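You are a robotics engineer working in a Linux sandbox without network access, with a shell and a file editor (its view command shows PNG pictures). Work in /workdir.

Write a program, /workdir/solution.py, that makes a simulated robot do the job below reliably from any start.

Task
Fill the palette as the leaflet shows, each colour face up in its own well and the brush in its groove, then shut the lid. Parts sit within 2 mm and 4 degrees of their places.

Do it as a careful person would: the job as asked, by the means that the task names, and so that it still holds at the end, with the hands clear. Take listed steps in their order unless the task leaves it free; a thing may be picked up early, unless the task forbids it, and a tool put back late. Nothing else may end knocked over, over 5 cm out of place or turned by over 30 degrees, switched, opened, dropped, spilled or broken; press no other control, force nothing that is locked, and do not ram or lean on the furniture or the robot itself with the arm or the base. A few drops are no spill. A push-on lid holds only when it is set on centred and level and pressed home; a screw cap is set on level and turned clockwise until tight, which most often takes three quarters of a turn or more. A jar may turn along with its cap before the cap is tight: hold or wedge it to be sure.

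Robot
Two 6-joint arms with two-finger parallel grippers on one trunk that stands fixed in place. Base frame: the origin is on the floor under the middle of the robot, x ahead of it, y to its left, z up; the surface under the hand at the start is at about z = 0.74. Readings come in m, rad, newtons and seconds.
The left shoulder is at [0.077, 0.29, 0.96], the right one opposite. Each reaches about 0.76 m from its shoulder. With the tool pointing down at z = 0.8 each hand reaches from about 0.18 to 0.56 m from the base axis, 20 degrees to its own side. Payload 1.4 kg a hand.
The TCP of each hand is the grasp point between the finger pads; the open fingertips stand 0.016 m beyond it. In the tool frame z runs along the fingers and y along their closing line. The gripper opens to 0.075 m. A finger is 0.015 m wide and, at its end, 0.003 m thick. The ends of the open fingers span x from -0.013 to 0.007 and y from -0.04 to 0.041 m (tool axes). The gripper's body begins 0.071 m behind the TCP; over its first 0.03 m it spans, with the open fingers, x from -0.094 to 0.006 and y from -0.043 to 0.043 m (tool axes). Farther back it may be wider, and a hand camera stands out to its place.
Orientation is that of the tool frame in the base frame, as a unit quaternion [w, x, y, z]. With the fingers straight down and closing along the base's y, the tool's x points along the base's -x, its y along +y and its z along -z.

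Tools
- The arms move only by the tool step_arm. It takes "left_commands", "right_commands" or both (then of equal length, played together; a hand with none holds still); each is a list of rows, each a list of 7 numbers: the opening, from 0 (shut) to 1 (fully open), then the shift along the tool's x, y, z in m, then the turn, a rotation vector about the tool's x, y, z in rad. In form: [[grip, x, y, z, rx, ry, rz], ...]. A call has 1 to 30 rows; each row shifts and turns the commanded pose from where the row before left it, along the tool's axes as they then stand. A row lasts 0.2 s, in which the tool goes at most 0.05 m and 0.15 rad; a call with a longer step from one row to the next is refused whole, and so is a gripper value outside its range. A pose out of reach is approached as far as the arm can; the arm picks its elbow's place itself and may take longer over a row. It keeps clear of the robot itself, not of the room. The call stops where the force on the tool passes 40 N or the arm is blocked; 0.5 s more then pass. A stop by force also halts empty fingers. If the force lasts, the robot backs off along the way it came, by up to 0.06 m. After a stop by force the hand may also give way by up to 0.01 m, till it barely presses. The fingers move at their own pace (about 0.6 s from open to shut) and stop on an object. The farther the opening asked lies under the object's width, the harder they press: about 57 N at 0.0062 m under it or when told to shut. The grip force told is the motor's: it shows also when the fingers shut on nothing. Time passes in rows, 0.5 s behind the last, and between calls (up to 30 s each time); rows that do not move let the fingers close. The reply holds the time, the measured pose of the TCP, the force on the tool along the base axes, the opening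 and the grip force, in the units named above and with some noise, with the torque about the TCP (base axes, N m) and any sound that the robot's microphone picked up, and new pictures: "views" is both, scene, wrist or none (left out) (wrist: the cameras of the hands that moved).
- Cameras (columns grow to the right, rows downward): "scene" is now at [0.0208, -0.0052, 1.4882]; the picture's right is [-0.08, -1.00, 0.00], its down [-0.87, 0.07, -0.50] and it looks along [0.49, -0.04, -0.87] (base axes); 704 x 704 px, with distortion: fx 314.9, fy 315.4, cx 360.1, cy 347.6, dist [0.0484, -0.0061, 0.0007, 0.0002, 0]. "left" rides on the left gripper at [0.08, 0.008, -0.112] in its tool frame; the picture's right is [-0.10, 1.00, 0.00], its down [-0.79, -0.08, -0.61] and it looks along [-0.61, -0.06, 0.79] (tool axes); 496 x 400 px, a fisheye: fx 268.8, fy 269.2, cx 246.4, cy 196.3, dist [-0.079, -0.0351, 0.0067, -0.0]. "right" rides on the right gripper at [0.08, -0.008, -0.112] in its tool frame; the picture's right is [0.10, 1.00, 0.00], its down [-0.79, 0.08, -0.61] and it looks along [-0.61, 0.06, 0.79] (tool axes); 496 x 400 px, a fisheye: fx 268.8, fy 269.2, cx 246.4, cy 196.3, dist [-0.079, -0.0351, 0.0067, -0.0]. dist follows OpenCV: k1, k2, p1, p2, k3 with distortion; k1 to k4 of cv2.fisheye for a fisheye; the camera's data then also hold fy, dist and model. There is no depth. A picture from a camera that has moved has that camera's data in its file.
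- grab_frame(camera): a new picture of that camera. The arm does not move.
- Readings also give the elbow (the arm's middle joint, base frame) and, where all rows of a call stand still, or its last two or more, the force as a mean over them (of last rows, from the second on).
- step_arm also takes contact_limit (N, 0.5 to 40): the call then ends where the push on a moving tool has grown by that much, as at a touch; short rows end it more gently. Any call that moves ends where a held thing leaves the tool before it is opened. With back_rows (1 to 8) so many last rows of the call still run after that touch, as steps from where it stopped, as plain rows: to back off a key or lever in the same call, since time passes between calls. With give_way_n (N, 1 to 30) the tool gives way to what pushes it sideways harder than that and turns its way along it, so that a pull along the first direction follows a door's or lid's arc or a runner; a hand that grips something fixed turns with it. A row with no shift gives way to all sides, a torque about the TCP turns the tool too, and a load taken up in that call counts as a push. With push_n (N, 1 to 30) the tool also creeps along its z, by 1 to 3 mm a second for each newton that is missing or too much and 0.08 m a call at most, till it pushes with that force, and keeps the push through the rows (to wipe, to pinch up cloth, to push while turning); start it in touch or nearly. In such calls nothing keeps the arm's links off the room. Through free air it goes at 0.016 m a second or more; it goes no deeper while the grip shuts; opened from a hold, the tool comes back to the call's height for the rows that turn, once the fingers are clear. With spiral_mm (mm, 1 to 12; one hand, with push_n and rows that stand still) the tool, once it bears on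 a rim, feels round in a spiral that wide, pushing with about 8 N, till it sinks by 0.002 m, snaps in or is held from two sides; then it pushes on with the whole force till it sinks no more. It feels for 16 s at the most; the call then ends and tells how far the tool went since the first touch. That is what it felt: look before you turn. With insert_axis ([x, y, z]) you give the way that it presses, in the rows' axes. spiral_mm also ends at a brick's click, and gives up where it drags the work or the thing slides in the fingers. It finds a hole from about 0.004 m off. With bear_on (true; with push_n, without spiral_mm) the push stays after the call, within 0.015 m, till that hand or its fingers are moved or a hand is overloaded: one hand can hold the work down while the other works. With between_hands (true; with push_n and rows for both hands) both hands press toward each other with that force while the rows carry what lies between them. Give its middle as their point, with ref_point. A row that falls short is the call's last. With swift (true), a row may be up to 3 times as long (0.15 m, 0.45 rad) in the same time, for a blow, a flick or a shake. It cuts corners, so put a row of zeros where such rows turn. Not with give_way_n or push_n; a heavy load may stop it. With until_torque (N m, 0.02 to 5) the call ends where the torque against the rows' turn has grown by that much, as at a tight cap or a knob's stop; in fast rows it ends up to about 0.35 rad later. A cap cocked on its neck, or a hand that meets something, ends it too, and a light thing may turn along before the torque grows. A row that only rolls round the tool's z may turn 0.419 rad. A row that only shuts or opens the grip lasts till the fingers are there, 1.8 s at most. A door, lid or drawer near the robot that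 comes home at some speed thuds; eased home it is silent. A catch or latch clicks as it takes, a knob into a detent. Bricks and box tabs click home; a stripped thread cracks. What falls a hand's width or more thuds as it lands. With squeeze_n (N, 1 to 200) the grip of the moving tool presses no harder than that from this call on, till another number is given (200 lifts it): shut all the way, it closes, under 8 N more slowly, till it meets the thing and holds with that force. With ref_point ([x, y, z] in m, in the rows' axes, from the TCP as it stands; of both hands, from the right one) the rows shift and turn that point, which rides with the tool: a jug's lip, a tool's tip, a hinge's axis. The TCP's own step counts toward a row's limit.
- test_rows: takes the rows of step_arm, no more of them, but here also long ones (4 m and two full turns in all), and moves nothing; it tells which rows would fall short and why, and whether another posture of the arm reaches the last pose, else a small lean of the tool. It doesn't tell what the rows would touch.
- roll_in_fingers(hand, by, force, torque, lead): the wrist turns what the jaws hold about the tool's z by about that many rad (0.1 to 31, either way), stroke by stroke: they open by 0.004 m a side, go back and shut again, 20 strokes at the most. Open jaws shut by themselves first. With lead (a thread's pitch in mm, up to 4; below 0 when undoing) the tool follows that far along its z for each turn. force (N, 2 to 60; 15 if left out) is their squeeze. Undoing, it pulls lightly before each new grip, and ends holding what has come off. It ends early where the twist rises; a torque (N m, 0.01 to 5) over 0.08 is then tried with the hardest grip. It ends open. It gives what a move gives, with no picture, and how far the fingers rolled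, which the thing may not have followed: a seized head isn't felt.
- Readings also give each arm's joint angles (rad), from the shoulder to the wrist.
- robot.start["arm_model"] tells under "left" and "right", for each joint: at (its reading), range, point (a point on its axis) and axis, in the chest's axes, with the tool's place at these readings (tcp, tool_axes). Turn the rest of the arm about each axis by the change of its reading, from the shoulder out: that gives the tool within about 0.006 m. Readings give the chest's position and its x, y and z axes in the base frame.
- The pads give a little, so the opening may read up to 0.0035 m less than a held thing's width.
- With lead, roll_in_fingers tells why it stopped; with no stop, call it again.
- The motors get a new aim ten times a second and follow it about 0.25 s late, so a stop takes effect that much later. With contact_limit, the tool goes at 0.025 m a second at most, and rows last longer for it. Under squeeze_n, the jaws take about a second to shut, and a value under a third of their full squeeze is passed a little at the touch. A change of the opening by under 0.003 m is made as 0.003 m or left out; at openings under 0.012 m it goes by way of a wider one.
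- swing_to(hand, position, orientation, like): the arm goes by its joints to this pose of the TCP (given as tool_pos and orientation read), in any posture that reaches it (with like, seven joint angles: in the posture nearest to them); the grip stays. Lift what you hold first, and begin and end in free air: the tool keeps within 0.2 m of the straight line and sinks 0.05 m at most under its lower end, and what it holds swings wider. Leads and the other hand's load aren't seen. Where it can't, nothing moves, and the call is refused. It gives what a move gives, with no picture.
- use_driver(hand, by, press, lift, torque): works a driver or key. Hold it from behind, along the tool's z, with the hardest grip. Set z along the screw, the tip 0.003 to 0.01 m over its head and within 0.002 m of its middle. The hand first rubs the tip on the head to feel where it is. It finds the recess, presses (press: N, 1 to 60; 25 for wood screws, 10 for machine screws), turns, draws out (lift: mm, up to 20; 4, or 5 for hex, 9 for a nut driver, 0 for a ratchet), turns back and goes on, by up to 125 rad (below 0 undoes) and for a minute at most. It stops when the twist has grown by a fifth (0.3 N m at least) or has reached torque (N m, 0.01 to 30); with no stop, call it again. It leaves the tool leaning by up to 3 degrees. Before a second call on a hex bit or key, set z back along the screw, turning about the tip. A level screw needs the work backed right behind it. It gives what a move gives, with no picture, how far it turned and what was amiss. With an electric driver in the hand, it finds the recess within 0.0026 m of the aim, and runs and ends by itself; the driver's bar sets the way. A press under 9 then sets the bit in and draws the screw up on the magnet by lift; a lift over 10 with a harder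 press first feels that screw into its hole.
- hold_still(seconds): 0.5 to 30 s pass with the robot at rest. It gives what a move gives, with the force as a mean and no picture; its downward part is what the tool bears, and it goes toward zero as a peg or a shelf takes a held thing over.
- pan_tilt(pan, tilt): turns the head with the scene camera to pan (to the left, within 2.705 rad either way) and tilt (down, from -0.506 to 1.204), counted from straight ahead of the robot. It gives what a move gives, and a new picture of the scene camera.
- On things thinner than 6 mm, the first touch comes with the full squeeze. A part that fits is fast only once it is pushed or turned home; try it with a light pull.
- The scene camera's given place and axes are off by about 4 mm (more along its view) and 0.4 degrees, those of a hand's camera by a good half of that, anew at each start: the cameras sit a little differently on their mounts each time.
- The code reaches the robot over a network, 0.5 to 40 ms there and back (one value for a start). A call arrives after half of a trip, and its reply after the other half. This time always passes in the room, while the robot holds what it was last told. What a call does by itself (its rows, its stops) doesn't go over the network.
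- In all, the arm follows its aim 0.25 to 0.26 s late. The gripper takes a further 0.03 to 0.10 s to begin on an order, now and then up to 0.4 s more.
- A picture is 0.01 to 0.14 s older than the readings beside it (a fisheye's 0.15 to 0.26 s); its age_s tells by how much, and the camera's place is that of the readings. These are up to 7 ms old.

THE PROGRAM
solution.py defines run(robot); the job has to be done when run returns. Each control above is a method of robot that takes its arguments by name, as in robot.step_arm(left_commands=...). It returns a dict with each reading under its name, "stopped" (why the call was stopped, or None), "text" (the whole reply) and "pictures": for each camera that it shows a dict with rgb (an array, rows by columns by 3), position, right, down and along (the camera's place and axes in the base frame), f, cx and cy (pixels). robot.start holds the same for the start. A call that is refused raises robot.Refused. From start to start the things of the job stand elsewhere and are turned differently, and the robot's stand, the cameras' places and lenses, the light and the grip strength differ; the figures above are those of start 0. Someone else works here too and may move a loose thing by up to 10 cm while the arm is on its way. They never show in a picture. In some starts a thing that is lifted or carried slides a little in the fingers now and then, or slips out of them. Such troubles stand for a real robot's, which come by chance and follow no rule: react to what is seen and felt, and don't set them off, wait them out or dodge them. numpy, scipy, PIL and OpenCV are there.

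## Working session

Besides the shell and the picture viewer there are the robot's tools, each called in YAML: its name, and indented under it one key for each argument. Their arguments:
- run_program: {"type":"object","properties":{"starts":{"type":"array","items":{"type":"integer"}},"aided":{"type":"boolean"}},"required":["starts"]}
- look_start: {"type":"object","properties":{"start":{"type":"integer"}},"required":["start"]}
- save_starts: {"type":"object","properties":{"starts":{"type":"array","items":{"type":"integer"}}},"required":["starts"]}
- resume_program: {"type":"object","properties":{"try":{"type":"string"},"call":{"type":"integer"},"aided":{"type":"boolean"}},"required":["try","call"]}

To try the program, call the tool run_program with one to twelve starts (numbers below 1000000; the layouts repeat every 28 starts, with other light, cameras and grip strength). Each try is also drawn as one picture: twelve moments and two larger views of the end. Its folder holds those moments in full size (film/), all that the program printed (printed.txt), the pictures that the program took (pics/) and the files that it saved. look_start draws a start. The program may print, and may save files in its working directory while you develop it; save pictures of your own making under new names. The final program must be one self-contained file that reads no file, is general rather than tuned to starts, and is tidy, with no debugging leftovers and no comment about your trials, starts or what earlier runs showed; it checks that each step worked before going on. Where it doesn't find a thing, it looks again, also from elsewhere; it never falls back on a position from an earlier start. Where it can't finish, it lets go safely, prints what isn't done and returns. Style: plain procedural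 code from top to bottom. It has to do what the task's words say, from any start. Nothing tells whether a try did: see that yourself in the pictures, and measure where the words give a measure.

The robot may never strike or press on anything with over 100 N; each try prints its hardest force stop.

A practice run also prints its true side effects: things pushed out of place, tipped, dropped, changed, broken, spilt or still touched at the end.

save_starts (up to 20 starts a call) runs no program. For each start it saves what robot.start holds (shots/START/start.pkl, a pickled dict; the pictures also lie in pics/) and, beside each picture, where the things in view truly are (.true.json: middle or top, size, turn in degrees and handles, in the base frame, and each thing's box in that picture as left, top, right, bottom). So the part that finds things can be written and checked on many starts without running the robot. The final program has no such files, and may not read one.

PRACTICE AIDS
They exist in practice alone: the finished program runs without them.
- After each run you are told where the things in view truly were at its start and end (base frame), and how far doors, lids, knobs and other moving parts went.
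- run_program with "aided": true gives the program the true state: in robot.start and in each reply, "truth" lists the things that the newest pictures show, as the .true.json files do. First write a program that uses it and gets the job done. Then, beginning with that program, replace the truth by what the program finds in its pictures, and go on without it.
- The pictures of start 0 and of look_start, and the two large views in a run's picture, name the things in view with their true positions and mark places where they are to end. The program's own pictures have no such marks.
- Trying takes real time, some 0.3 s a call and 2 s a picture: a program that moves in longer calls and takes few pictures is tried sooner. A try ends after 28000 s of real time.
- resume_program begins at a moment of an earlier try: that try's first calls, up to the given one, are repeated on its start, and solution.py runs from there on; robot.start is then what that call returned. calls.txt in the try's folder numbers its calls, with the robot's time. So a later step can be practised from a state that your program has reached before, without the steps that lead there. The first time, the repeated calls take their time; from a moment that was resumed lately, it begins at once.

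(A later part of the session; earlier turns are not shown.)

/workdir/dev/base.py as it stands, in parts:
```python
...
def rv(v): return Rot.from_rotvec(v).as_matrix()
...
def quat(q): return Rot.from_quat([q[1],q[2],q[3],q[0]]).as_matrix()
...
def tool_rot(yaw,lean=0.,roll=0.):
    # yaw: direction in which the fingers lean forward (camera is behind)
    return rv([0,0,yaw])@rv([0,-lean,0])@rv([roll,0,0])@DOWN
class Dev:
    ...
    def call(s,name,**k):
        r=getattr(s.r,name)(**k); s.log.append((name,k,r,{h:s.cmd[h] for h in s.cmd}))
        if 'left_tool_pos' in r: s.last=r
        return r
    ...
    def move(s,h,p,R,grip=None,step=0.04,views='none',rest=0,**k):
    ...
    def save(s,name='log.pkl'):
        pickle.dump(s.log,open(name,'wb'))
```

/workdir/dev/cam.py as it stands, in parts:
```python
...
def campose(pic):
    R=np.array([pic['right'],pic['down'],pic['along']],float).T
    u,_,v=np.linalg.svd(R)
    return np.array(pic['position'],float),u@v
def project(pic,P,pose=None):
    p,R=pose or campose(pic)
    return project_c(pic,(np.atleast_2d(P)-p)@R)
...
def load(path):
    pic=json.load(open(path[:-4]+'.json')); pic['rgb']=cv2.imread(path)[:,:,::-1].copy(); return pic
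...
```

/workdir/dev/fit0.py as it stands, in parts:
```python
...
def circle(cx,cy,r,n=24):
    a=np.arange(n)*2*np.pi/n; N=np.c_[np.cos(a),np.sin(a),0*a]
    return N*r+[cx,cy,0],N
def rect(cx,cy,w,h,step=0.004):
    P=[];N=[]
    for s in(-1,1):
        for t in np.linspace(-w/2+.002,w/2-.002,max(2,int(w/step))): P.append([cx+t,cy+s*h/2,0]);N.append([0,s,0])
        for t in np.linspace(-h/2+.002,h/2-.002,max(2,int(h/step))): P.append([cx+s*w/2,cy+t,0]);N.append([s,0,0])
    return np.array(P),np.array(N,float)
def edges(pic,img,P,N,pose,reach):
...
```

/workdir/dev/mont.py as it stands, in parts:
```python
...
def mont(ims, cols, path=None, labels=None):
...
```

View /workdir/view/a.png

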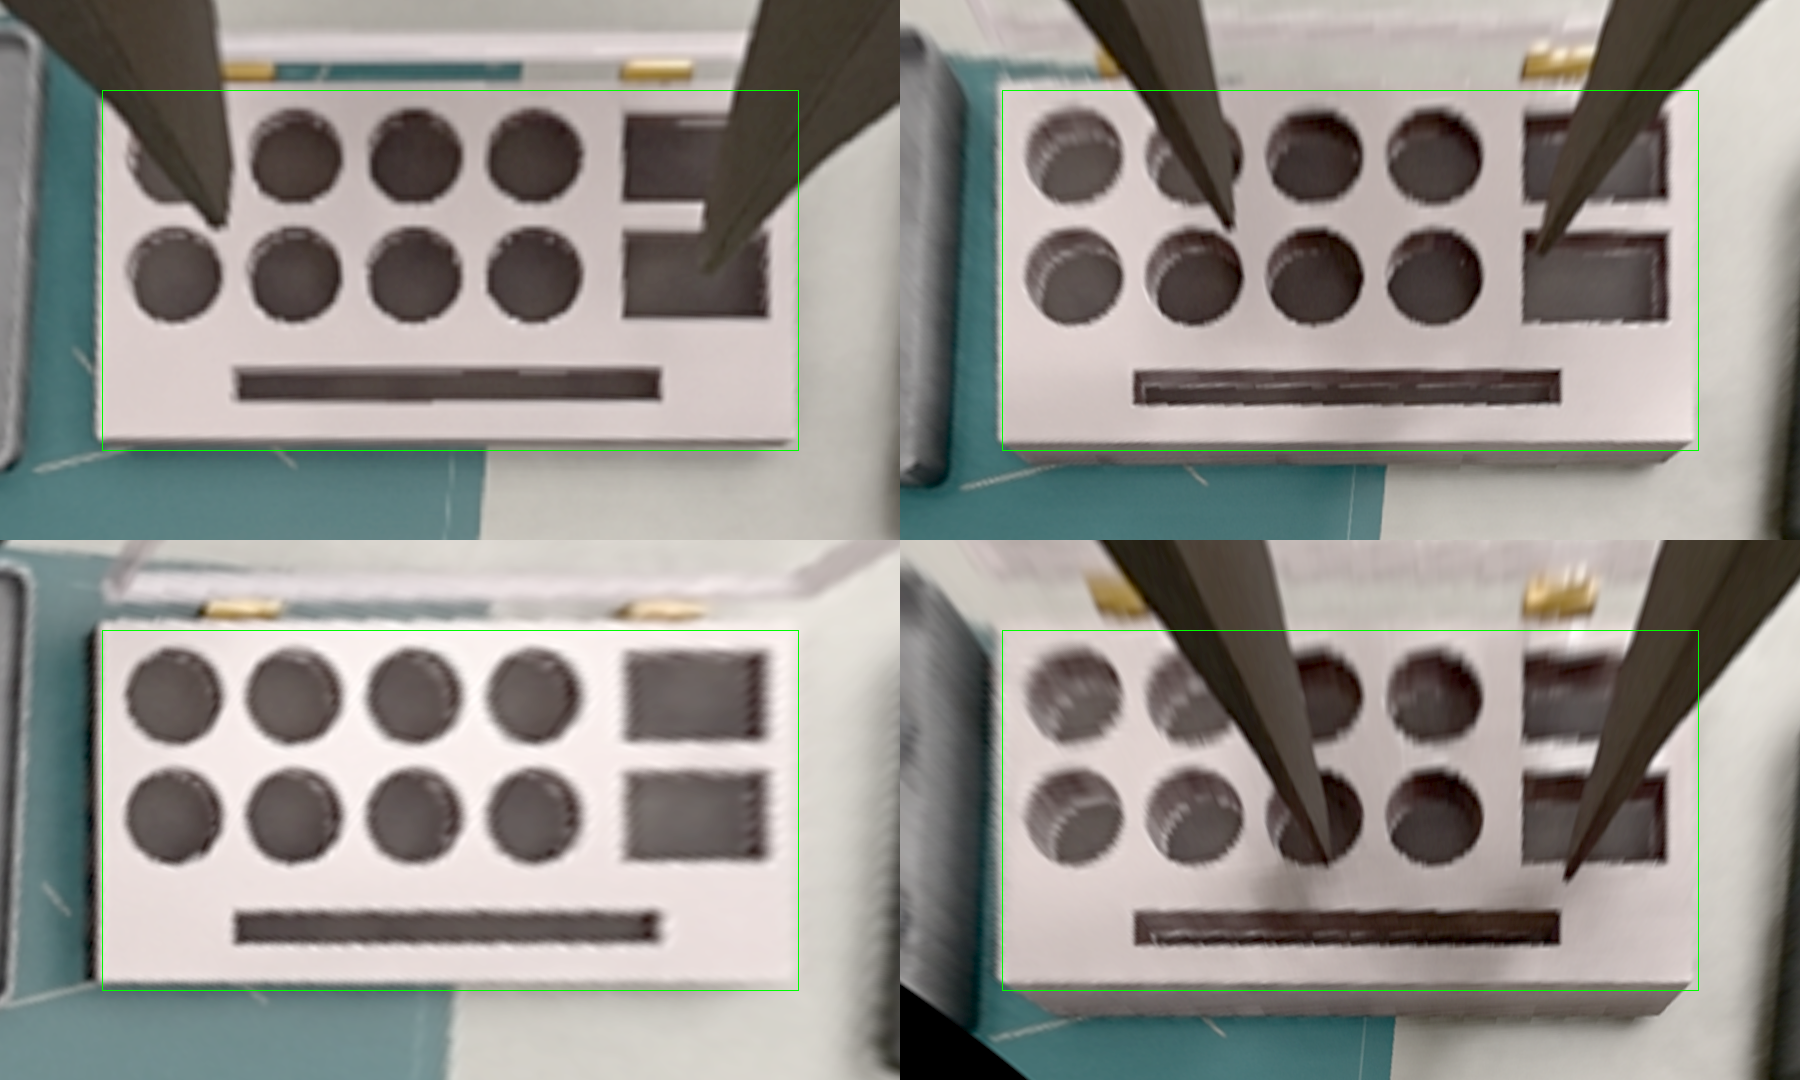

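```bash
cd /workdir; cat > dev/kin.py <<'E'
from base import *
J=[0,1,3,4,5,6]
class Arm:
    def __init__(s,start,h):
        m=start['arm_model'][h]; c=np.array(start['chest position'])
        s.at=np.array(m['at'])[J]; s.rng=np.array(m['range'])[J]; s.pt=np.array(m['point'])[J]+c
        s.ax=np.array(m['axis'])[J]; s.ax/=np.linalg.norm(s.ax,axis=1)[:,None]
        s.tcp=np.array(m['tcp'])+c
        u,_,v=np.linalg.svd(np.array(m['tool_axes']).T); s.R=u@v
    def fk(s,q,jac=False):
        R=np.eye(3); t=np.zeros(3); A=[];P=[]
        for i in range(6):
            A.append(R@s.ax[i]); P.append(R@s.pt[i]+t)
            Ri=cv2.Rodrigues(s.ax[i]*(q[i]-s.at[i]))[0]; t=t+R@(s.pt[i]-Ri@s.pt[i]); R=R@Ri
        p=R@s.tcp+t
        if not jac: return p,R@s.R
        A=np.array(A);P=np.array(P)
        return p,R@s.R,np.vstack([np.cross(A,p-P).T,A.T]),P
    def ik(s,p,R,q=None):
        q=(s.at if q is None else q).copy()
        for _ in range(60):
            a,B,Jm,_=s.fk(q,True); e=np.r_[p-a,cv2.Rodrigues(R@B.T)[0].ravel()]
            if np.abs(e).max()<1e-6: break
            dq=np.linalg.solve(Jm.T@Jm+1e-5*np.eye(6),Jm.T@e); dq*=min(1,0.4/np.abs(dq).max())
            q=np.clip(q+dq,s.rng[:,0],s.rng[:,1])
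        return q,np.abs(e).max()<1e-4
E
cat > dev/e2.py <<'E'
def run(robot):
    d=Dev(robot)
    d.move('right',[0.25,-0.42,0.96],tool_rot(0))
    d.move('left',[0.33,0.05,1.0],tool_rot(-0.9,0.7))
    d.call('pan_tilt',pan=0.,tilt=1.0)
    for k,g in [(0,1),(1.57,1),(1.57,0.43),(-1.57,0.43)]:
        R=tool_rot(-0.9,1.4)@rv([0,0,k])
        if k<0: d.move('left',[0.36,-0.08,1.12],tool_rot(-0.9,1.4))
        d.move('left',[0.36,-0.08,1.12],R,grip=g,views='scene',rest=3)
    d.move('left',[0.36,-0.08,1.12],tool_rot(-0.9,1.4))
    d.move('left',[0.36,0.05,0.95],tool_rot(-0.7,0))
    R=tool_rot(-0.7,0.2); p=np.array([0.40,0.0,0.80])
    d.move('left',p,R,views='wrist',rest=2)
    for i in range(3): d.move('left',p,R,rest=1,views='wrist')
    u=np.array([np.cos(-.72),np.sin(-.72),0]); v=np.cross([0,0,1],u); w=np.array([0,0,1.])
    for ax in (u,v,w):
        for st in [1]*4+[-1]*8+[1]*4:
            p=p+ax*st*0.0012
            d.move('left',p,R,rest=1,views='wrist')
    d.move('left',[0.36,0.05,0.95],tool_rot(-0.7,0))
    d.save()
E
cat dev/base.py dev/e2.py > solution.py
```

```text
(no output)
```

run_program:
  starts: [1]

```text
start 1: the program ran to its end; ended at 76 s after 63 calls; force stops 0; side effects: none; picture: runs/005_start1/film.png
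truly, at the start (base frame, m): palette case middle [0.466, -0.015, 0.745], turned -85.0 degrees; round colour pan middle [0.418, 0.297, 0.748], turned -88.0 degrees; round colour pan middle [0.497, -0.292, 0.748], turned -90.0 degrees; round colour pan middle [0.488, 0.231, 0.748], turned -88.0 degrees; round colour pan middle [0.423, 0.161, 0.748], turned -88.0 degrees; round colour pan middle [0.42, 0.229, 0.748], turned -88.0 degrees; round colour pan middle [0.486, 0.299, 0.748], turned -88.0 degrees; round colour pan middle [0.497, -0.225, 0.748], turned -90.0 degrees; round colour pan middle [0.491, 0.163, 0.748], turned -88.0 degrees; oblong powder pan middle [0.428, -0.395, 0.748], turned -90.0 degrees; oblong powder pan middle [0.497, -0.38, 0.748], turned -90.0 degrees; double-ended brush middle [0.427, -0.267, 0.756], turned -90.0 degrees; pressed pan tray middle [0.454, 0.23, 0.745], turned -88.0 degrees; palette lid middle [0.557, -0.007, 0.81], turned to 108.4 degrees (shut 0.0, open 108.0); pan and brush tray middle [0.463, -0.31, 0.748], turned -90.0 degrees; face cloth middle [0.496, 0.466, 0.758], its own corners [[0.594, 0.554, 0.756], [0.405, 0.555, 0.747], [0.396, 0.403, 0.747], [0.594, 0.376, 0.751]], 39% lying open
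truly, at the end (base frame, m): palette case middle [0.466, -0.015, 0.745], turned -85.0 degrees; round colour pan middle [0.418, 0.297, 0.748], turned -88.0 degrees; round colour pan middle [0.497, -0.292, 0.748], turned -90.0 degrees; round colour pan middle [0.488, 0.231, 0.748], turned -88.0 degrees; round colour pan middle [0.423, 0.161, 0.748], turned -88.0 degrees; round colour pan middle [0.42, 0.229, 0.748], turned -88.0 degrees; round colour pan middle [0.486, 0.299, 0.748], turned -88.0 degrees; round colour pan middle [0.497, -0.225, 0.748], turned -90.0 degrees; round colour pan middle [0.491, 0.163, 0.748], turned -88.0 degrees; oblong powder pan middle [0.428, -0.395, 0.748], turned -90.0 degrees; oblong powder pan middle [0.497, -0.38, 0.748], turned -90.0 degrees; double-ended brush middle [0.427, -0.267, 0.756], turned -90.0 degrees; palette lid middle [0.557, -0.007, 0.81], turned to 108.4 degrees (shut 0.0, open 108.0); pressed pan tray middle [0.454, 0.23, 0.745], turned -88.0 degrees; pan and brush tray middle [0.463, -0.31, 0.748], turned -90.0 degrees
truly, parts that move: palette lid turns from 0 (shut) to 108 (open) degrees: 108.4 at the start, 108.4 to 108.4 on the way, 108.4 at the end
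 deg [-0.4 -0.1 -0.2] F [-1.6, 1.1, 0.6] open 0.0322 None
44 left t 57.8 cmd [ 0.3984 -0.0018  0.8   ] err mm [ 0.1 -1.9  1.8] deg [-0.4 -0.1 -0.1] F [-0.2, 0.3, 0.4] open 0.0322 None
45 left t 58.7 cmd [ 0.3992 -0.0009  0.8   ] err mm [-0.2 -2.2  1.6] deg [-0.3 -0.  -0.1] F [-0.5, 0.0, -0.8] open 0.0322 None
46 left t 59.6 cmd [0.4 0.  0.8] err mm [-0.8 -2.2  1.8] deg [-0.3 -0.  -0.1] F [-0.6, -0.1, 0.3] open 0.0322 None
47 left t 60.6 cmd [0.4    0.     0.8012] err mm [-0.7 -2.   0.7] deg [-0.3 -0.  -0.1] F [-1.9, 0.8, -0.9] open 0.0322 None
48 left t 61.5 cmd [0.4    0.     0.8024] err mm [-0.6 -1.7 -0.4] deg [-0.3 -0.  -0.1] F [-0.8, 0.1, 0.1] open 0.0322 None
49 left t 62.4 cmd [0.4    0.     0.8036] err mm [-0.4 -1.6 -1.6] deg [-0.2  0.  -0.1] F [-0.9, 0.7, 0.2] open 0.0322 None
50 left t 63.4 cmd [0.4    0.     0.8048] err mm [-1.  -1.3 -2.1] deg [-0.   0.1 -0.1] F [-0.9, 1.0, -0.6] open 0.0322 None
51 left t 64.3 cmd [0.4    0.     0.8036] err mm [-0.8 -1.2 -0.8] deg [-0.   0.1 -0.1] F [0.9, -1.0, 0.4] open 0.0322 None
52 left t 65.2 cmd [0.4    0.     0.8024] err mm [-0.9 -1.   0.3] deg [-0.   0.1 -0.1] F [1.0, -1.9, 0.8] open 0.0322 None
53 left t 66.2 cmd [0.4    0.     0.8012] err mm [-1.3 -0.5  0.6] deg [-0.   0.2 -0.1] F [0.5, -1.1, -0.1] open 0.0322 None
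54 left t 67.1 cmd [0.4 0.  0.8] err mm [-1.3 -0.5  1.7] deg [-0.   0.2 -0.1] F [-0.8, -0.2, 0.6] open 0.0322 None
55 left t 68.0 cmd [0.4    0.     0.7988] err mm [-0.8 -1.1  2.6] deg [-0.1 -0.  -0.1] F [-0.9, 0.1, 1.1] open 0.0322 None
56 left t 69.0 cmd [0.4    0.     0.7976] err mm [-0.8 -1.1  3.8] deg [-0.1 -0.  -0.1] F [0.0, -0.9, 1.4] open 0.0322 None
57 left t 69.9 cmd [0.4    0.     0.7964] err mm [-0.6 -1.5  3.9] deg [-0.2 -0.1 -0.1] F [-0.1, 0.3, 1.0] open 0.0322 None
58 left t 70.8 cmd [0.4    0.     0.7952] err mm [-0.4 -1.3  4.8] deg [-0.2 -0.1 -0.1] F [-0.2, 0.4, 0.6] open 0.0322 None
59 left t 71.8 cmd [0.4    0.     0.7964] err mm [-0.7 -1.6  3.6] deg [-0.2 -0.1 -0.1] F [-0.8, -0.2, 1.1] open 0.0322 None
60 left t 72.7 cmd [0.4    0.     0.7976] err mm [-0.4 -1.2  2.4] deg [-0.2 -0.1 -0.1] F [-0.4, 1.4, -0.3] open 0.0322 None
61 left t 73.6 cmd [0.4    0.     0.7988] err mm [-0.4 -1.4  1.4] deg [-0.2 -0.1 -0.1] F [-1.2, 1.0, 0.4] open 0.0322 None
62 left t 74.6 cmd [0.4 0.  0.8] err mm [-0.1 -1.5  0.7] deg [-0.2 -0.1 -0.1] F [-0.6, 0.4, 0.0] open 0.0322 None
63 left t 76.1 cmd [0.36 0.05 0.95] err mm [-3.  -0.6 -3.7] deg [ 0.5  0.4 -0. ] F [-2.8, 2.5, -2.9] open 0.0322 None
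```

```bash
cd /workdir; cat > dev/a2.py <<'E'
from fit0 import *; from kin import *; from mont import *
from scipy.optimize import least_squares
import glob
np.set_printoptions(suppress=True,linewidth=200)
L=pickle.load(open('runs/005_start1/log.pkl','rb'))
A=Arm(L[0][2],'left')
Ms=[circle(-.091+.04*i,y,.0164) for y in(.036,-.004) for i in range(4)]+[rect(.083,.036,.049,.031),rect(.083,-.004,.049,.031),rect(0,-.041,.143,.012)]
M=np.vstack([l[0] for l in Ms]);N=np.vstack([l[1] for l in Ms])
W=rv([0,0,np.radians(-85)]); O=np.array([0.466,-0.015,0.751])
def fit(pic,p,R,reaches):
    img=gaussian_filter(pic['rgb'].astype(float).mean(2),0.5)
    for reach in reaches:
        q,n,b=edges(pic,img,M,N,(p,R),reach); ok=b>0.4*np.percentile(b,80)
        o=least_squares(lambda x:((project(pic,M,(p+x[:3]*1e-3,R@rv(x[3:6]*1e-2)))-q)*n).sum(1)[ok],np.zeros(6),loss='cauchy',f_scale=reach/5)
        p=p+o.x[:3]*1e-3; R=R@rv(o.x[3:6]*1e-2)
    return p,R,np.median(abs(o.fun))
pose=None
for i,e in enumerate(L):
    if i<11 or i>62: continue
    r=e[2]; pc,Rc=e[3]['left']
    qc,ok=A.ik(pc,Rc); pm=np.array(r['left_tool_pos']); Rm=quat(r['left_orientation'])
    q=np.array(r['left_joint angles'])[J]
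    pic=r['pictures']['left']; cp,cR=campose(pic)
    qm,_=A.ik(pm,cR@RCT if i>11 else Rm)
    if i==11: 
        RCT=cR.T@Rm; TC=cR.T@(pm-cp); pose=fit(pic,W.T@(cp-O)+[0,0,0],W.T@cR,[20,16,12,8,6,4,3,2,2]); q0=qc; p0=pc
    pose=fit(pic,*pose[:2],[4,3,2,1.5,1.5])
    tp=W@(pose[0]+pose[1]@TC)+O
    print(i,((pc-p0)*1000).round(1),((pm-p0)*1000).round(1),'true-read',((tp-pm)*1000).round(1),'qc',((qc-q0)*1000).round(0).astype(int),'q',((qm-q0)*1000).round(0).astype(int))
ims=[cv2.resize(cv2.imread(f)[130:480,130:580],None,fx=2,fy=2,interpolation=cv2.INTER_CUBIC) for f in sorted(glob.glob('runs/005_start1/pics/*scene.png'))[2:]]
mont([(255*(i/255.)**.6).astype(np.uint8) for i in ims],2,'view/a.png')
E
python3 dev/a2.py
```

```text
11 [0. 0. 0.] [-0.3  0.7  5. ] true-read [-0.9  1.5 -1.3] qc [0 0 0 0 0 0] q [ -2 -15   5   5  -5  -2]
12 [0. 0. 0.] [-0.3  0.7  4.9] true-read [-1.   1.4 -1.1] qc [0 0 0 0 0 0] q [ -2 -14   5   5  -5  -2]
13 [0. 0. 0.] [-0.4  0.7  4.8] true-read [-0.9  1.4 -1. ] qc [0 0 0 0 0 0] q [ -2 -14   6   5  -5  -2]
14 [0. 0. 0.] [-0.4  0.7  4.8] true-read [-1.   1.3 -1. ] qc [0 0 0 0 0 0] q [ -2 -14   5   5  -5  -2]
15 [ 0.9 -0.8  0. ] [-0.9  1.   2.8] true-read [-0.8  1.4 -1.3] qc [ 0  5 -9  4  0  0] q [-2 -9  4  5 -5 -2]
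16 [ 1.8 -1.6  0. ] [ 1.4 -0.3  2.7] true-read [-1.5  1.1 -0.5] qc [  0   9 -17   8   0   0] q [-3 -3 -6  5 -5 -2]
17 [ 2.7 -2.4  0. ] [ 2.9 -2.1  2.4] true-read [-1.   1.2 -1. ] qc [  0  14 -26  12   0   0] q [ -2   4 -17   6  -5  -2]
18 [ 3.6 -3.2  0. ] [ 3.8 -3.1  2.5] true-read [-1.   1.3 -1.2] qc [  0  19 -35  16   0   0] q [ -2   9 -26  10  -4  -2]
19 [ 2.7 -2.4  0. ] [ 3.6 -3.3  2.1] true-read [-0.8  1.4 -0.9] qc [  0  14 -26  12   0   0] q [ -1   9 -26  10  -4  -2]
20 [ 1.8 -1.6  0. ] [ 2.6 -1.6  1.1] true-read [-1.3  0.9 -1.3] qc [  0   9 -17   8   0   0] q [ -3   8 -19   9  -5  -3]
21 [ 0.9 -0.8  0. ] [ 0.4  0.2 -1.1] true-read [-1.1  1.1 -1.4] qc [ 0  5 -9  4  0  0] q [-2  7 -8  6 -5 -3]
22 [0. 0. 0.] [-1.1  1.7 -3. ] true-read [-1.2  0.9 -1.1] qc [0 0 0 0 0 0] q [-1  6  3  1 -1 -1]
23 [-0.9  0.8  0. ] [-1.3  1.6 -2.8] true-read [-1.   1.3 -1.4] qc [ 0 -5  9 -4  0  0] q [-1  4  4  0 -2 -2]
24 [-1.8  1.6  0. ] [-3.1  2.9 -2.7] true-read [-0.9  1.5 -1.4] qc [ 0 -9 17 -8  0  0] q [-1 -2 15 -3 -2 -2]
25 [-2.7  2.4  0. ] [-2.7  5.  -2.6] true-read [-2.2  0.1 -1.4] qc [  0 -14  25 -12   0   0] q [-5 -7 23 -6 -3 -3]
26 [-3.6  3.2  0. ] [-5.   4.9 -3.1] true-read [-1.   1.2 -1.5] qc [  0 -19  34 -15   0   0] q [ -1 -10  32  -9  -2  -2]
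27 [-2.7  2.4  0. ] [-4.5  4.4 -2.7] true-read [-1.1  1.3 -1.4] qc [  0 -14  25 -12   0   0] q [ -1 -10  29  -9  -2  -2]
28 [-1.8  1.6  0. ] [-2.8  2.8 -1.2] true-read [-1.3  1.2 -1.4] qc [ 0 -9 17 -8  0  0] q [-1 -9 22 -9 -2 -2]
29 [-0.9  0.8  0. ] [-1.1  0.7  1. ] true-read [-0.8  1.4 -1.3] qc [ 0 -5  9 -4  0  0] q [  0 -10  13  -7  -2  -2]
30 [0. 0. 0.] [ 0.4 -0.3  1.5] true-read [-1.   1.1 -1. ] qc [0 0 0 0 0 0] q [-1 -5  3 -3 -2 -2]
31 [0.8 0.9 0. ] [1.5 0.7 1.6] true-read [-2.2  0.1 -1. ] qc [-3  0  0  0 -1 -3] q [-4 -5  2 -2 -2 -3]
32 [1.6 1.8 0. ] [2.1 0.4 1.5] true-read [-2.1 -0.  -0.6] qc [-5  0  0  0 -1 -5] q [-4 -2 -3 -1 -2 -3]
33 [2.4 2.7 0. ] [2.6 0.8 1.9] true-read [-2.5 -0.3 -1.1] qc [-8  0  0  0 -2 -8] q [-5 -3 -3  0 -2 -5]
34 [3.2 3.6 0. ] [3.2 1.7 1.9] true-read [-2.4 -0.4 -1. ] qc [-10   0   0   0  -2 -10] q [-8 -3 -2  0 -3 -8]
35 [2.4 2.7 0. ] [2.9 1.4 1.9] true-read [-2.1 -0.1 -1. ] qc [-8  0  0  0 -2 -8] q [-7 -3 -2  0 -3 -8]
36 [1.6 1.8 0. ] [2.3 1.  1.7] true-read [-1.6  0.4 -0.9] qc [-5  0  0  0 -1 -5] q [-5 -4  0 -2 -3 -8]
37 [0.8 0.9 0. ] [1.6 0.2 1.7] true-read [-1.   1.1 -0.9] qc [-3  0  0  0 -1 -3] q [-3 -4 -1 -1 -3 -5]
38 [0. 0. 0.] [ 1.1 -0.3  1.7] true-read [-0.8  1.3 -1. ] qc [0 0 0 0 0 0] q [-2 -4  0 -1 -2 -4]
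39 [-0.8 -0.9  0. ] [ 0.4 -1.2  1.9] true-read [-0.5  1.6 -1.1] qc [3 0 0 0 1 3] q [ 1 -4 -1  0 -2 -2]
40 [-1.6 -1.8  0. ] [-0.2 -1.8  2.1] true-read [-0.7  1.4 -1.3] qc [5 0 0 0 1 5] q [ 3 -4 -1  0 -2  0]
41 [-2.4 -2.7  0. ] [-1.2 -3.3  1.9] true-read [-1.   1.4 -1.2] qc [8 0 0 0 2 8] q [ 6 -3 -3  0 -2  3]
42 [-3.2 -3.6  0. ] [-2.3 -4.5  1.9] true-read [-1.1  1.3 -1.2] qc [10  0  0  0  2 10] q [10 -3 -2  0 -2  6]
43 [-2.4 -2.7  0. ] [-2.  -4.2  1.9] true-read [-1.4  0.9 -1.2] qc [8 0 0 0 2 8] q [ 9 -3 -3  0 -2  5]
44 [-1.6 -1.8  0. ] [-1.5 -3.7  1.8] true-read [-1.9  0.4 -1.1] qc [5 0 0 0 1 5] q [ 7 -2 -3  1 -2  5]
45 [-0.8 -0.9  0. ] [-1.  -3.1  1.6] true-read [-2.4 -0.1 -0.9] qc [3 0 0 0 1 3] q [ 6 -2 -2 -1 -2  4]
46 [0. 0. 0.] [-0.8 -2.2  1.8] true-read [-2.2 -0.5 -1. ] qc [0 0 0 0 0 0] q [ 4 -4  0 -1 -2  2]
47 [0.  0.  1.2] [-0.7 -2.   1.9] true-read [-2.2 -0.7 -1.2] qc [ 0 -2 -2  4  0  0] q [ 3 -4  0  0 -2  2]
48 [0.  0.  2.4] [-0.6 -1.7  2. ] true-read [-1.9 -0.4 -1.3] qc [ 0 -4 -3  7  0  0] q [ 3 -5  1  0 -2  1]
49 [0.  0.  3.6] [-0.4 -1.6  2. ] true-read [-2.4 -0.2 -1.4] qc [ 0 -6 -5 11  0  0] q [ 3 -3 -3  3 -2  0]
50 [0.  0.  4.8] [-1.  -1.3  2.7] true-read [-2.4 -0.  -1.3] qc [ 0 -7 -7 14  0  0] q [ 3 -3 -7 11 -2  1]
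51 [0.  0.  3.6] [-0.8 -1.2  2.8] true-read [-2.5 -0.1 -1.3] qc [ 0 -6 -5 11  0  0] q [ 2 -3 -6 10 -2  0]
52 [0.  0.  2.4] [-0.9 -1.   2.7] true-read [-2.4 -0.3 -1.2] qc [ 0 -4 -3  7  0  0] q [ 2 -3 -5 10 -2  0]
53 [0.  0.  1.2] [-1.3 -0.5  1.8] true-read [-2.4 -0.4 -1.1] qc [ 0 -2 -2  4  0  0] q [ 2 -4 -1  7 -2  0]
54 [0. 0. 0.] [-1.3 -0.5  1.7] true-read [-2.4 -0.4 -1. ] qc [0 0 0 0 0 0] q [ 2 -3 -1  6 -2  0]
55 [ 0.   0.  -1.2] [-0.8 -1.1  1.4] true-read [-2.3 -0.1 -1.3] qc [ 0  2  2 -4  0  0] q [ 2 -3  0  2 -2  0]
56 [ 0.   0.  -2.4] [-0.8 -1.1  1.4] true-read [-2.3 -0.  -1.3] qc [ 0  4  3 -7  0  0] q [ 2 -3  0  2 -2  0]
57 [ 0.   0.  -3.6] [-0.6 -1.5  0.3] true-read [-2.2 -0.  -1.2] qc [  0   6   5 -11   0   0] q [ 3 -1  1 -3 -2  0]
58 [ 0.   0.  -4.8] [-0.4 -1.3  0. ] true-read [-2.4 -0.3 -0.9] qc [  0   8   7 -14   0   0] q [ 2  0  0 -3 -2  0]
59 [ 0.   0.  -3.6] [-0.7 -1.6  0. ] true-read [-2.1  0.  -1. ] qc [  0   6   5 -11   0   0] q [ 3  0  1 -3 -1  0]
60 [ 0.   0.  -2.4] [-0.4 -1.2  0. ] true-read [-2.4 -0.3 -1. ] qc [ 0  4  3 -7  0  0] q [ 2  0  1 -3 -2  0]
61 [ 0.   0.  -1.2] [-0.4 -1.4  0.2] true-read [-2.3 -0.1 -1.1] qc [ 0  2  2 -4  0  0] q [ 2  0 -1 -2 -1  0]
62 [0. 0. 0.] [-0.1 -1.5  0.7] true-read [-2.3 -0.  -1.4] qc [0 0 0 0 0 0] q [ 2  0 -2  0 -2  0]
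```

View /workdir/view/a.png

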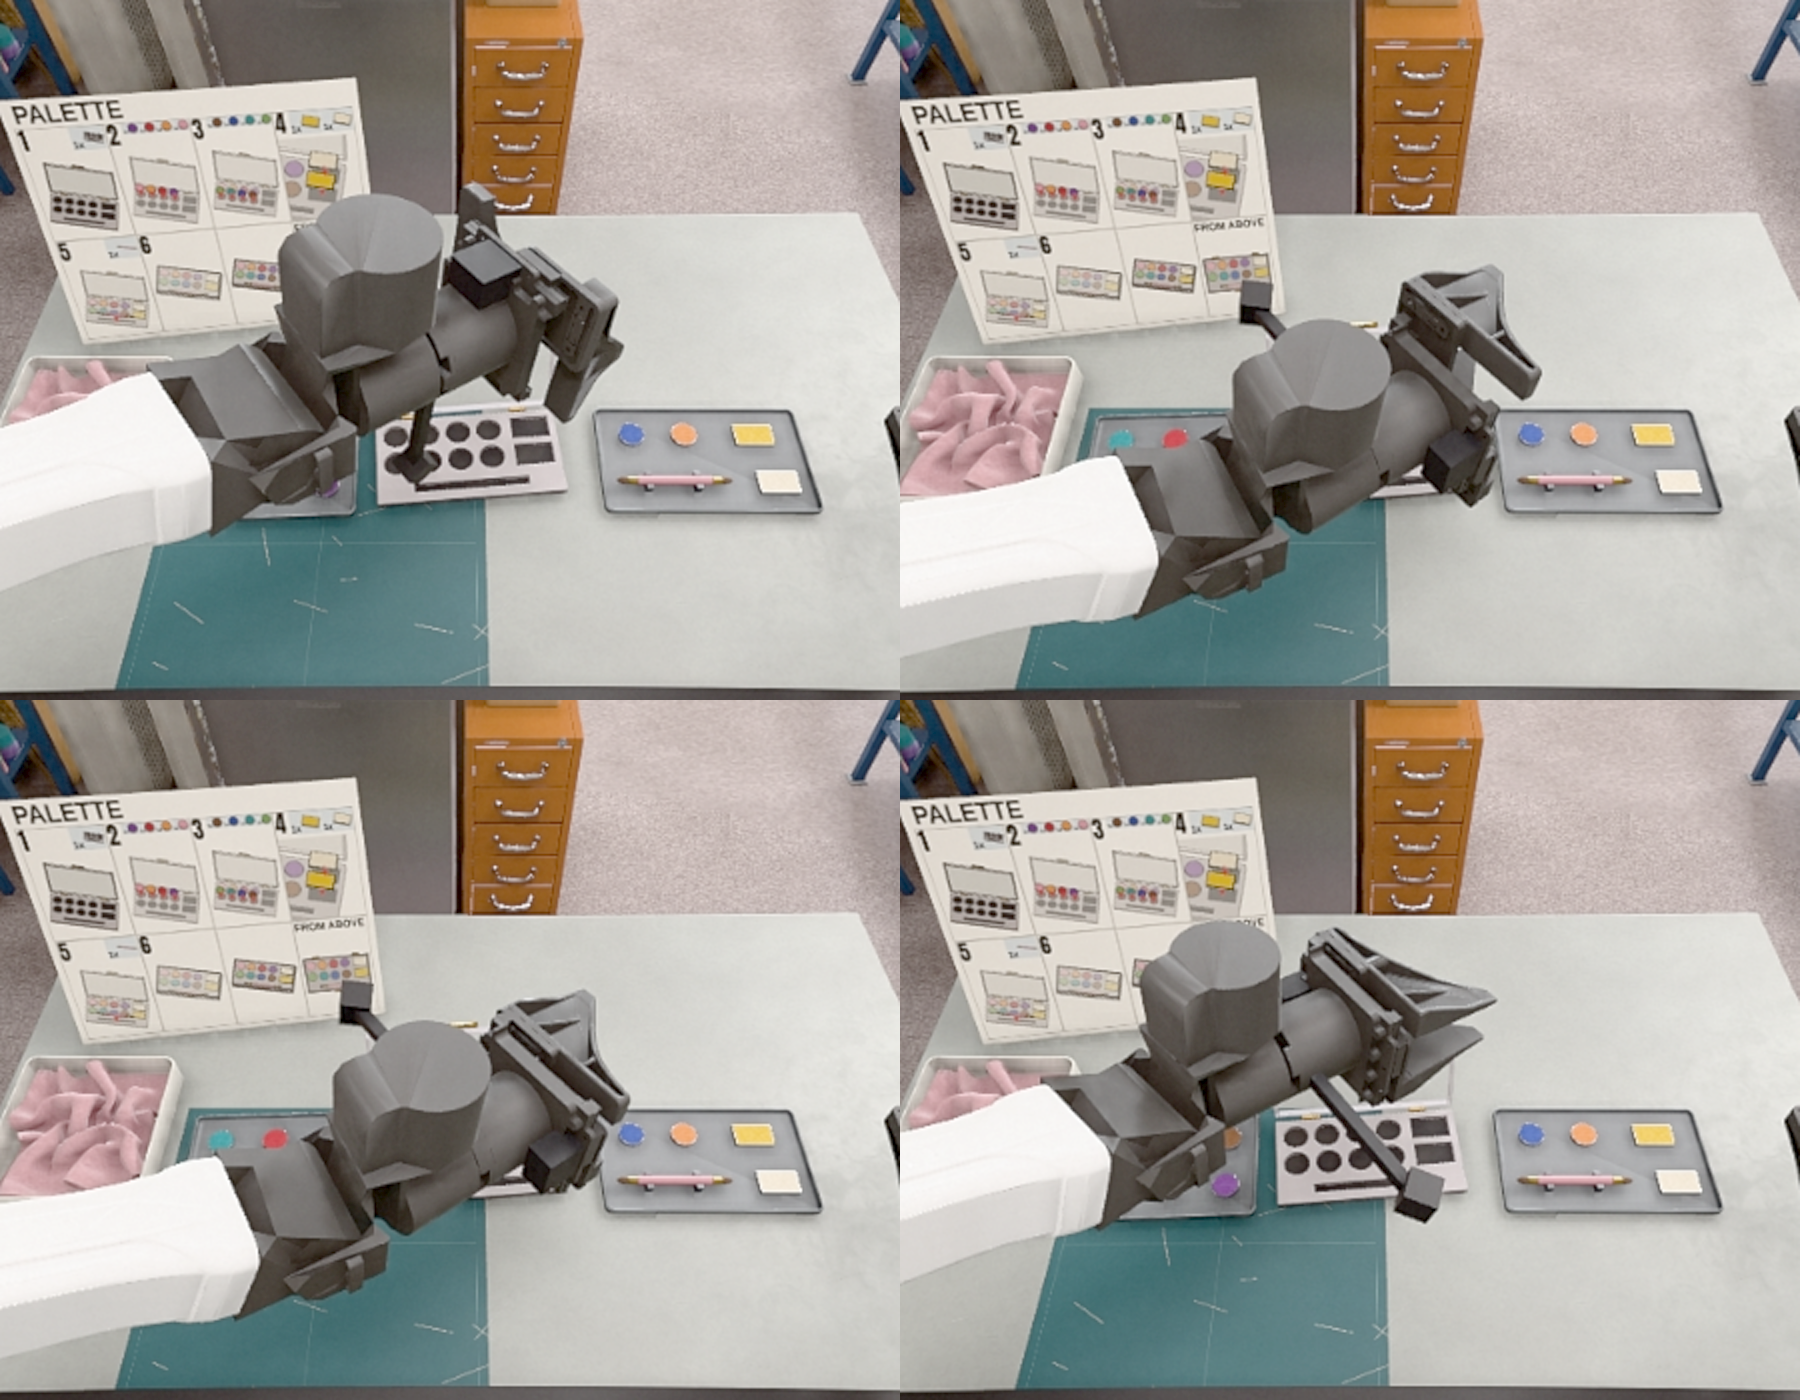

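```bash
cd /workdir; cat > dev/e3.py <<'E'
def run(robot):
    d=Dev(robot)
    d.move('left',[0.36,0.15,0.97],tool_rot(0))
    d.move('right',[0.28,-0.08,0.99],tool_rot(0.8,0.85),rest=2)
    for yaw,g in [(0.8,1),(0.8,0.43),(0.8,0),(0.8-1.57,0.43),(0.8-1.57,0)]:
        d.move('left',np.array([0.38,0.03,0.94]),tool_rot(yaw),grip=g,rest=3)
        d.call('grab_frame',camera='right')
    d.move('left',np.array([0.38,0.03,0.94]),tool_rot(-2.35),grip=.43,rest=3)
    d.call('grab_frame',camera='right')
    d.save()
E
cat dev/base.py dev/e3.py > solution.py
cat > dev/reach.py <<'E'
from kin import *; import json,sys
np.set_printoptions(suppress=True,linewidth=200)
def box(x,y,z,n=4): return np.array(np.meshgrid(np.linspace(*x,n),np.linspace(*y,n),np.linspace(*z,n))).reshape(3,-1).T
G=np.vstack([box((-.094,.006),(-.05,.05),(-.101,-.071),5),box((.065,.095),(-.02,.02),(-.127,-.097),2),box((-.075,-.013),(-.03,.03),(-.17,-.1),3),box((0,.07),(-.008,.008),(-.14,-.11),3),
  box((-.05,.005),(-.042,.042),(-.07,-.04),3),box((-.025,.005),(-.028,.028),(-.04,-.01),3),box((-.005,.005),(-.02,.02),(-.01,.016),2)])
def clear(P):
    a=np.radians(108); u=np.array([0,-np.cos(a),np.sin(a)]); n=np.array([0,np.sin(a),np.cos(a)])
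    Q=P-[0,.063,0]; c=np.c_[Q[:,0],Q@u-.063,Q@n-.004]
    return np.linalg.norm(np.maximum(abs(c)-[.117,.064,.004],0),axis=1).min()
wells={'pink':(-.091,.036,'left'),'orange':(-.051,.036,'right'),'red':(-.011,.036,'left'),'purple':(.029,.036,'left'),'green':(-.091,-.004,'left'),'teal':(-.051,-.004,'left'),'blue':(-.011,-.004,'right'),'brown':(.029,-.004,'left'),'cream':(.083,.036,'right'),'yellow':(.083,-.004,'right'),'brush':(0,-.041,'right')}
st=pickle.load(open('shots/0/start.pkl','rb')); A={h:Arm(st,h) for h in('left','right')}
def quick(h,p,R):
    sg=1 if h=='left' else -1
    w=p+R@[-.0435,0,-.167]; d=w[:2]-[.06,.3*sg]; az=np.arctan2(d[1],d[0]); r=np.hypot(*d)
    Z=rv([0,0,-az])@R; z=Z[:,2]; lean=np.arctan2(z[0],-z[2])
    a=np.array([r,w[2]])+np.array([[np.cos(lean),-np.sin(lean)],[np.sin(lean),np.cos(lean)]])@[-.04,.0737]-[.02,.96]
    j7=np.arctan2(-Z[1,0],Z[1,1]) if abs(z[1])<.9 else 9
    return np.hypot(*a)<.505 and abs(j7)<1.98
if __name__=='__main__':
  print('   ',list(wells))
  for s in range(28):
    t=json.load(open(f'shots/{s}/pics/000_scene.true.json'))['things']; c=[x for x in t if x['name']=='palette case'][0]
    O=np.array([*c['centre'][:2],.751]); W=rv([0,0,np.radians(c['yaw'])]); out=[]
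    for k,(x,y,h) in wells.items():
        best=None
        for lean in range(0,50,5):
            for yaw in range(0,360,180 if k=='brush' else 90 if k in('cream','yellow') else 10):
                R=tool_rot(np.radians(yaw),np.radians(lean)); p=np.array([x,y,0])-R@[0,0,.016]
                if clear(G@R.T+p)>.008 and quick(h,O+W@p,W@R): best=lean;break
            if best is not None: break
        out.append('--' if best is None else '%2d'%best)
    print('%2d'%s,c['centre'][:2],c['yaw'],'\t',' '.join(out))
E
python3 dev/reach.py
```

```text
    ['pink', 'orange', 'red', 'purple', 'green', 'teal', 'blue', 'brown', 'cream', 'yellow', 'brush']
 0 [0.453, -0.021] -41.0 	  0 25 10 10  0  0  0  0 25  0  0
 1 [0.466, -0.015] -85.0 	  0 25 25 25  0  0  0  0 25  0  0
 2 [0.478, 0.01] -3.0 	  0 25 10 10  0  0  0  0 30 20  0
 3 [0.489, 0.101] 22.0 	  0 10 10 10  0  0  0  0 -- 35 15
 4 [0.549, -0.081] -82.0 	 25 25 30 35  0 15  0 30 25  0  0
 5 [0.416, -0.126] -142.0 	 25 10 25 25  0  0  0  0 10  0  0
 6 [0.451, 0.071] -78.0 	  0 25 25 25  0  0  0  0 25  0  0
 7 [0.482, -0.014] -85.0 	  0 25 25 25  0  0  0  0 25  0  0
 8 [0.466, 0.033] -17.0 	  0 25 10 10  0  0  0  0 25 15  0
 9 [0.523, -0.091] -143.0 	 35 25 30 30 25 25  0 20 10  0  0
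10 [0.478, 0.019] 1.0 	  0 25 10 10  0  0  0  0 35 20  0
11 [0.541, 0.064] -41.0 	  0 30 10 25  0  0 20  0 35 25  0
12 [0.511, -0.012] -23.0 	  0 25 10 30  0  0  0 15 25 20  0
13 [0.587, -0.06] 176.0 	 -- 35 35 30 -- 40 20 25 10  0 20
14 [0.449, -0.025] -115.0 	 25 10 25 25  0  0  0  0 25  0  0
15 [0.446, -0.165] -170.0 	 40 10 30 25 35 25  0 20 10  0  0
16 [0.428, 0.06] 9.0 	  0 25 10 10  0  0  0  0 30 15  0
17 [0.5, -0.115] 173.0 	 45 10 30 25 40 30  0 15 10  0  0
18 [0.471, -0.069] -138.0 	 25 10 25 25  0  0  0  0 10  0  0
19 [0.501, 0.029] -131.0 	 25 30 25 25  0  0  0  0 10  0 10
20 [0.418, -0.029] -99.0 	  0 25 25 25  0  0  0  0 25  0  0
21 [0.515, 0.046] -24.0 	  0 25 10 10  0  0  0  0 35 25  0
22 [0.503, -0.009] -14.0 	  0 25 10 10  0  0  0  0 30 20  0
23 [0.461, -0.022] -60.0 	  0 25 10 10  0  0  0  0 25  0  0
24 [0.454, 0.056] -13.0 	  0 25 10 10  0  0  0  0 25 15  0
25 [0.536, -0.03] -60.0 	  0 25 25 30  0  0  0 20 25  0  0
26 [0.543, -0.121] -104.0 	 30 25 35 40 20 25  0 35 25  0  0
27 [0.412, 0.043] -15.0 	  0 25 10 10  0  0  0  0 25  5  0
```

run_program:
  starts: [1]
  aided: true

```text
start 1: the program ran to its end; ended at 18 s after 14 calls; force stops 0; side effects: none; picture: runs/006_start1/film.png
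truly, at the start (base frame, m): palette case middle [0.466, -0.015, 0.745], turned -85.0 degrees; round colour pan middle [0.418, 0.297, 0.748], turned -88.0 degrees; round colour pan middle [0.497, -0.292, 0.748], turned -90.0 degrees; round colour pan middle [0.488, 0.231, 0.748], turned -88.0 degrees; round colour pan middle [0.423, 0.161, 0.748], turned -88.0 degrees; round colour pan middle [0.42, 0.229, 0.748], turned -88.0 degrees; round colour pan middle [0.486, 0.299, 0.748], turned -88.0 degrees; round colour pan middle [0.497, -0.225, 0.748], turned -90.0 degrees; round colour pan middle [0.491, 0.163, 0.748], turned -88.0 degrees; oblong powder pan middle [0.428, -0.395, 0.748], turned -90.0 degrees; oblong powder pan middle [0.497, -0.38, 0.748], turned -90.0 degrees; double-ended brush middle [0.427, -0.267, 0.756], turned -90.0 degrees; pressed pan tray middle [0.454, 0.23, 0.745], turned -88.0 degrees; palette lid middle [0.557, -0.007, 0.81], turned to 108.4 degrees (shut 0.0, open 108.0); pan and brush tray middle [0.463, -0.31, 0.748], turned -90.0 degrees; face cloth middle [0.496, 0.466, 0.758], its own corners [[0.594, 0.554, 0.756], [0.405, 0.555, 0.747], [0.396, 0.403, 0.747], [0.594, 0.376, 0.751]], 39% lying open
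truly, at the end (base frame, m): palette case middle [0.466, -0.015, 0.745], turned -85.0 degrees; round colour pan middle [0.418, 0.297, 0.748], turned -88.0 degrees; round colour pan middle [0.497, -0.292, 0.748], turned -90.0 degrees; round colour pan middle [0.488, 0.231, 0.748], turned -88.0 degrees; round colour pan middle [0.423, 0.161, 0.748], turned -88.0 degrees; round colour pan middle [0.42, 0.229, 0.748], turned -88.0 degrees; round colour pan middle [0.486, 0.299, 0.748], turned -88.0 degrees; round colour pan middle [0.497, -0.225, 0.748], turned -90.0 degrees; round colour pan middle [0.491, 0.163, 0.748], turned -88.0 degrees; oblong powder pan middle [0.428, -0.395, 0.748], turned -90.0 degrees; oblong powder pan middle [0.497, -0.38, 0.748], turned -90.0 degrees; double-ended brush middle [0.427, -0.267, 0.756], turned -90.0 degrees; palette lid middle [0.557, -0.007, 0.81], turned to 108.4 degrees (shut 0.0, open 108.0); pressed pan tray middle [0.454, 0.23, 0.745], turned -88.0 degrees; pan and brush tray middle [0.463, -0.31, 0.748], turned -90.0 degrees
truly, parts that move: palette lid turns from 0 (shut) to 108 (open) degrees: 108.4 at the start, 108.4 to 108.4 on the way, 108.4 at the end
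1 left t 0.9 cmd [0.36 0.15 0.97] err mm [0.5 1.5 0.7] deg [-0.3 -0.3  0.1] F [-4.8, 1.7, -3.1] open 0.0751 None
2 right t 3.7 cmd [ 0.28 -0.08  0.99] err mm [ 0.7 -1.2  0. ] deg [-0.2  0.1 -0.7] F [0.0, 0.9, 0.5] open 0.0751 None
3 left t 6.0 cmd [0.38 0.03 0.94] err mm [-0.3  2.9  0.1] deg [-0.   0.4 -0.2] F [-2.1, 0.5, -0.2] open 0.0751 None
5 left t 7.6 cmd [0.38 0.03 0.94] err mm [0.7 1.4 0. ] deg [-0.2  0.1 -0.2] F [-1.9, 2.1, -0.4] open 0.0322 None
7 left t 9.1 cmd [0.38 0.03 0.94] err mm [0.8 1.4 0. ] deg [-0.2  0.1 -0.2] F [0.7, 1.2, -0.4] open 0.0 None
9 left t 12.6 cmd [0.38 0.03 0.94] err mm [ 1.   0.9 -0.3] deg [-0.1 -0.1  0.2] F [0.1, 0.2, -0.4] open 0.0319 None
11 left t 14.2 cmd [0.38 0.03 0.94] err mm [ 1.   0.7 -0.5] deg [-0.1 -0.1  0.1] F [0.6, 0.5, -0.1] open 0.0 None
13 left t 17.7 cmd [0.38 0.03 0.94] err mm [ 0.2  1.5 -1.9] deg [0.3 0.4 0.5] F [1.2, -1.6, -0.1] open 0.0319 None
```

```bash
cd /workdir; cat > dev/a3.py <<'E'
from cam import *; from mont import *
L=pickle.load(open('runs/006_start1/log.pkl','rb'))
ims=[]
for i in (4,6,10,14):
    pic=L[i][2]['pictures']['right']; r=L[i-1][2]; p=np.array(r['left_tool_pos']); R=quat(r['left_orientation'])
    a=np.arange(-.11,.11,1/4000); z=np.arange(-.16,.04,1/4000); A,Z=np.meshgrid(a,z)
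    ax=0 if i==10 else 1
    Q=np.zeros((A.size,3)); Q[:,ax]=A.ravel(); Q[:,2]=Z.ravel(); 
    if ax==1: Q[:,0]=-.01
    uv=project(pic,p+Q@R.T).reshape(*A.shape,2).astype(np.float32)
    im=cv2.remap(pic['rgb'],uv[...,0],uv[...,1],cv2.INTER_CUBIC)[:,:,::-1]; im=(255*(im/255.)**.6).astype(np.uint8).copy()
    for u in range(0,880,40):
        for v in range(0,800,40): cv2.circle(im,(u,v),3 if u==440 or v==640 else 1,(0,0,255),-1)
    ims.append(im)
mont(ims,2,'view/a.png')
E
python3 dev/a3.py
```

```text
(no output)
```

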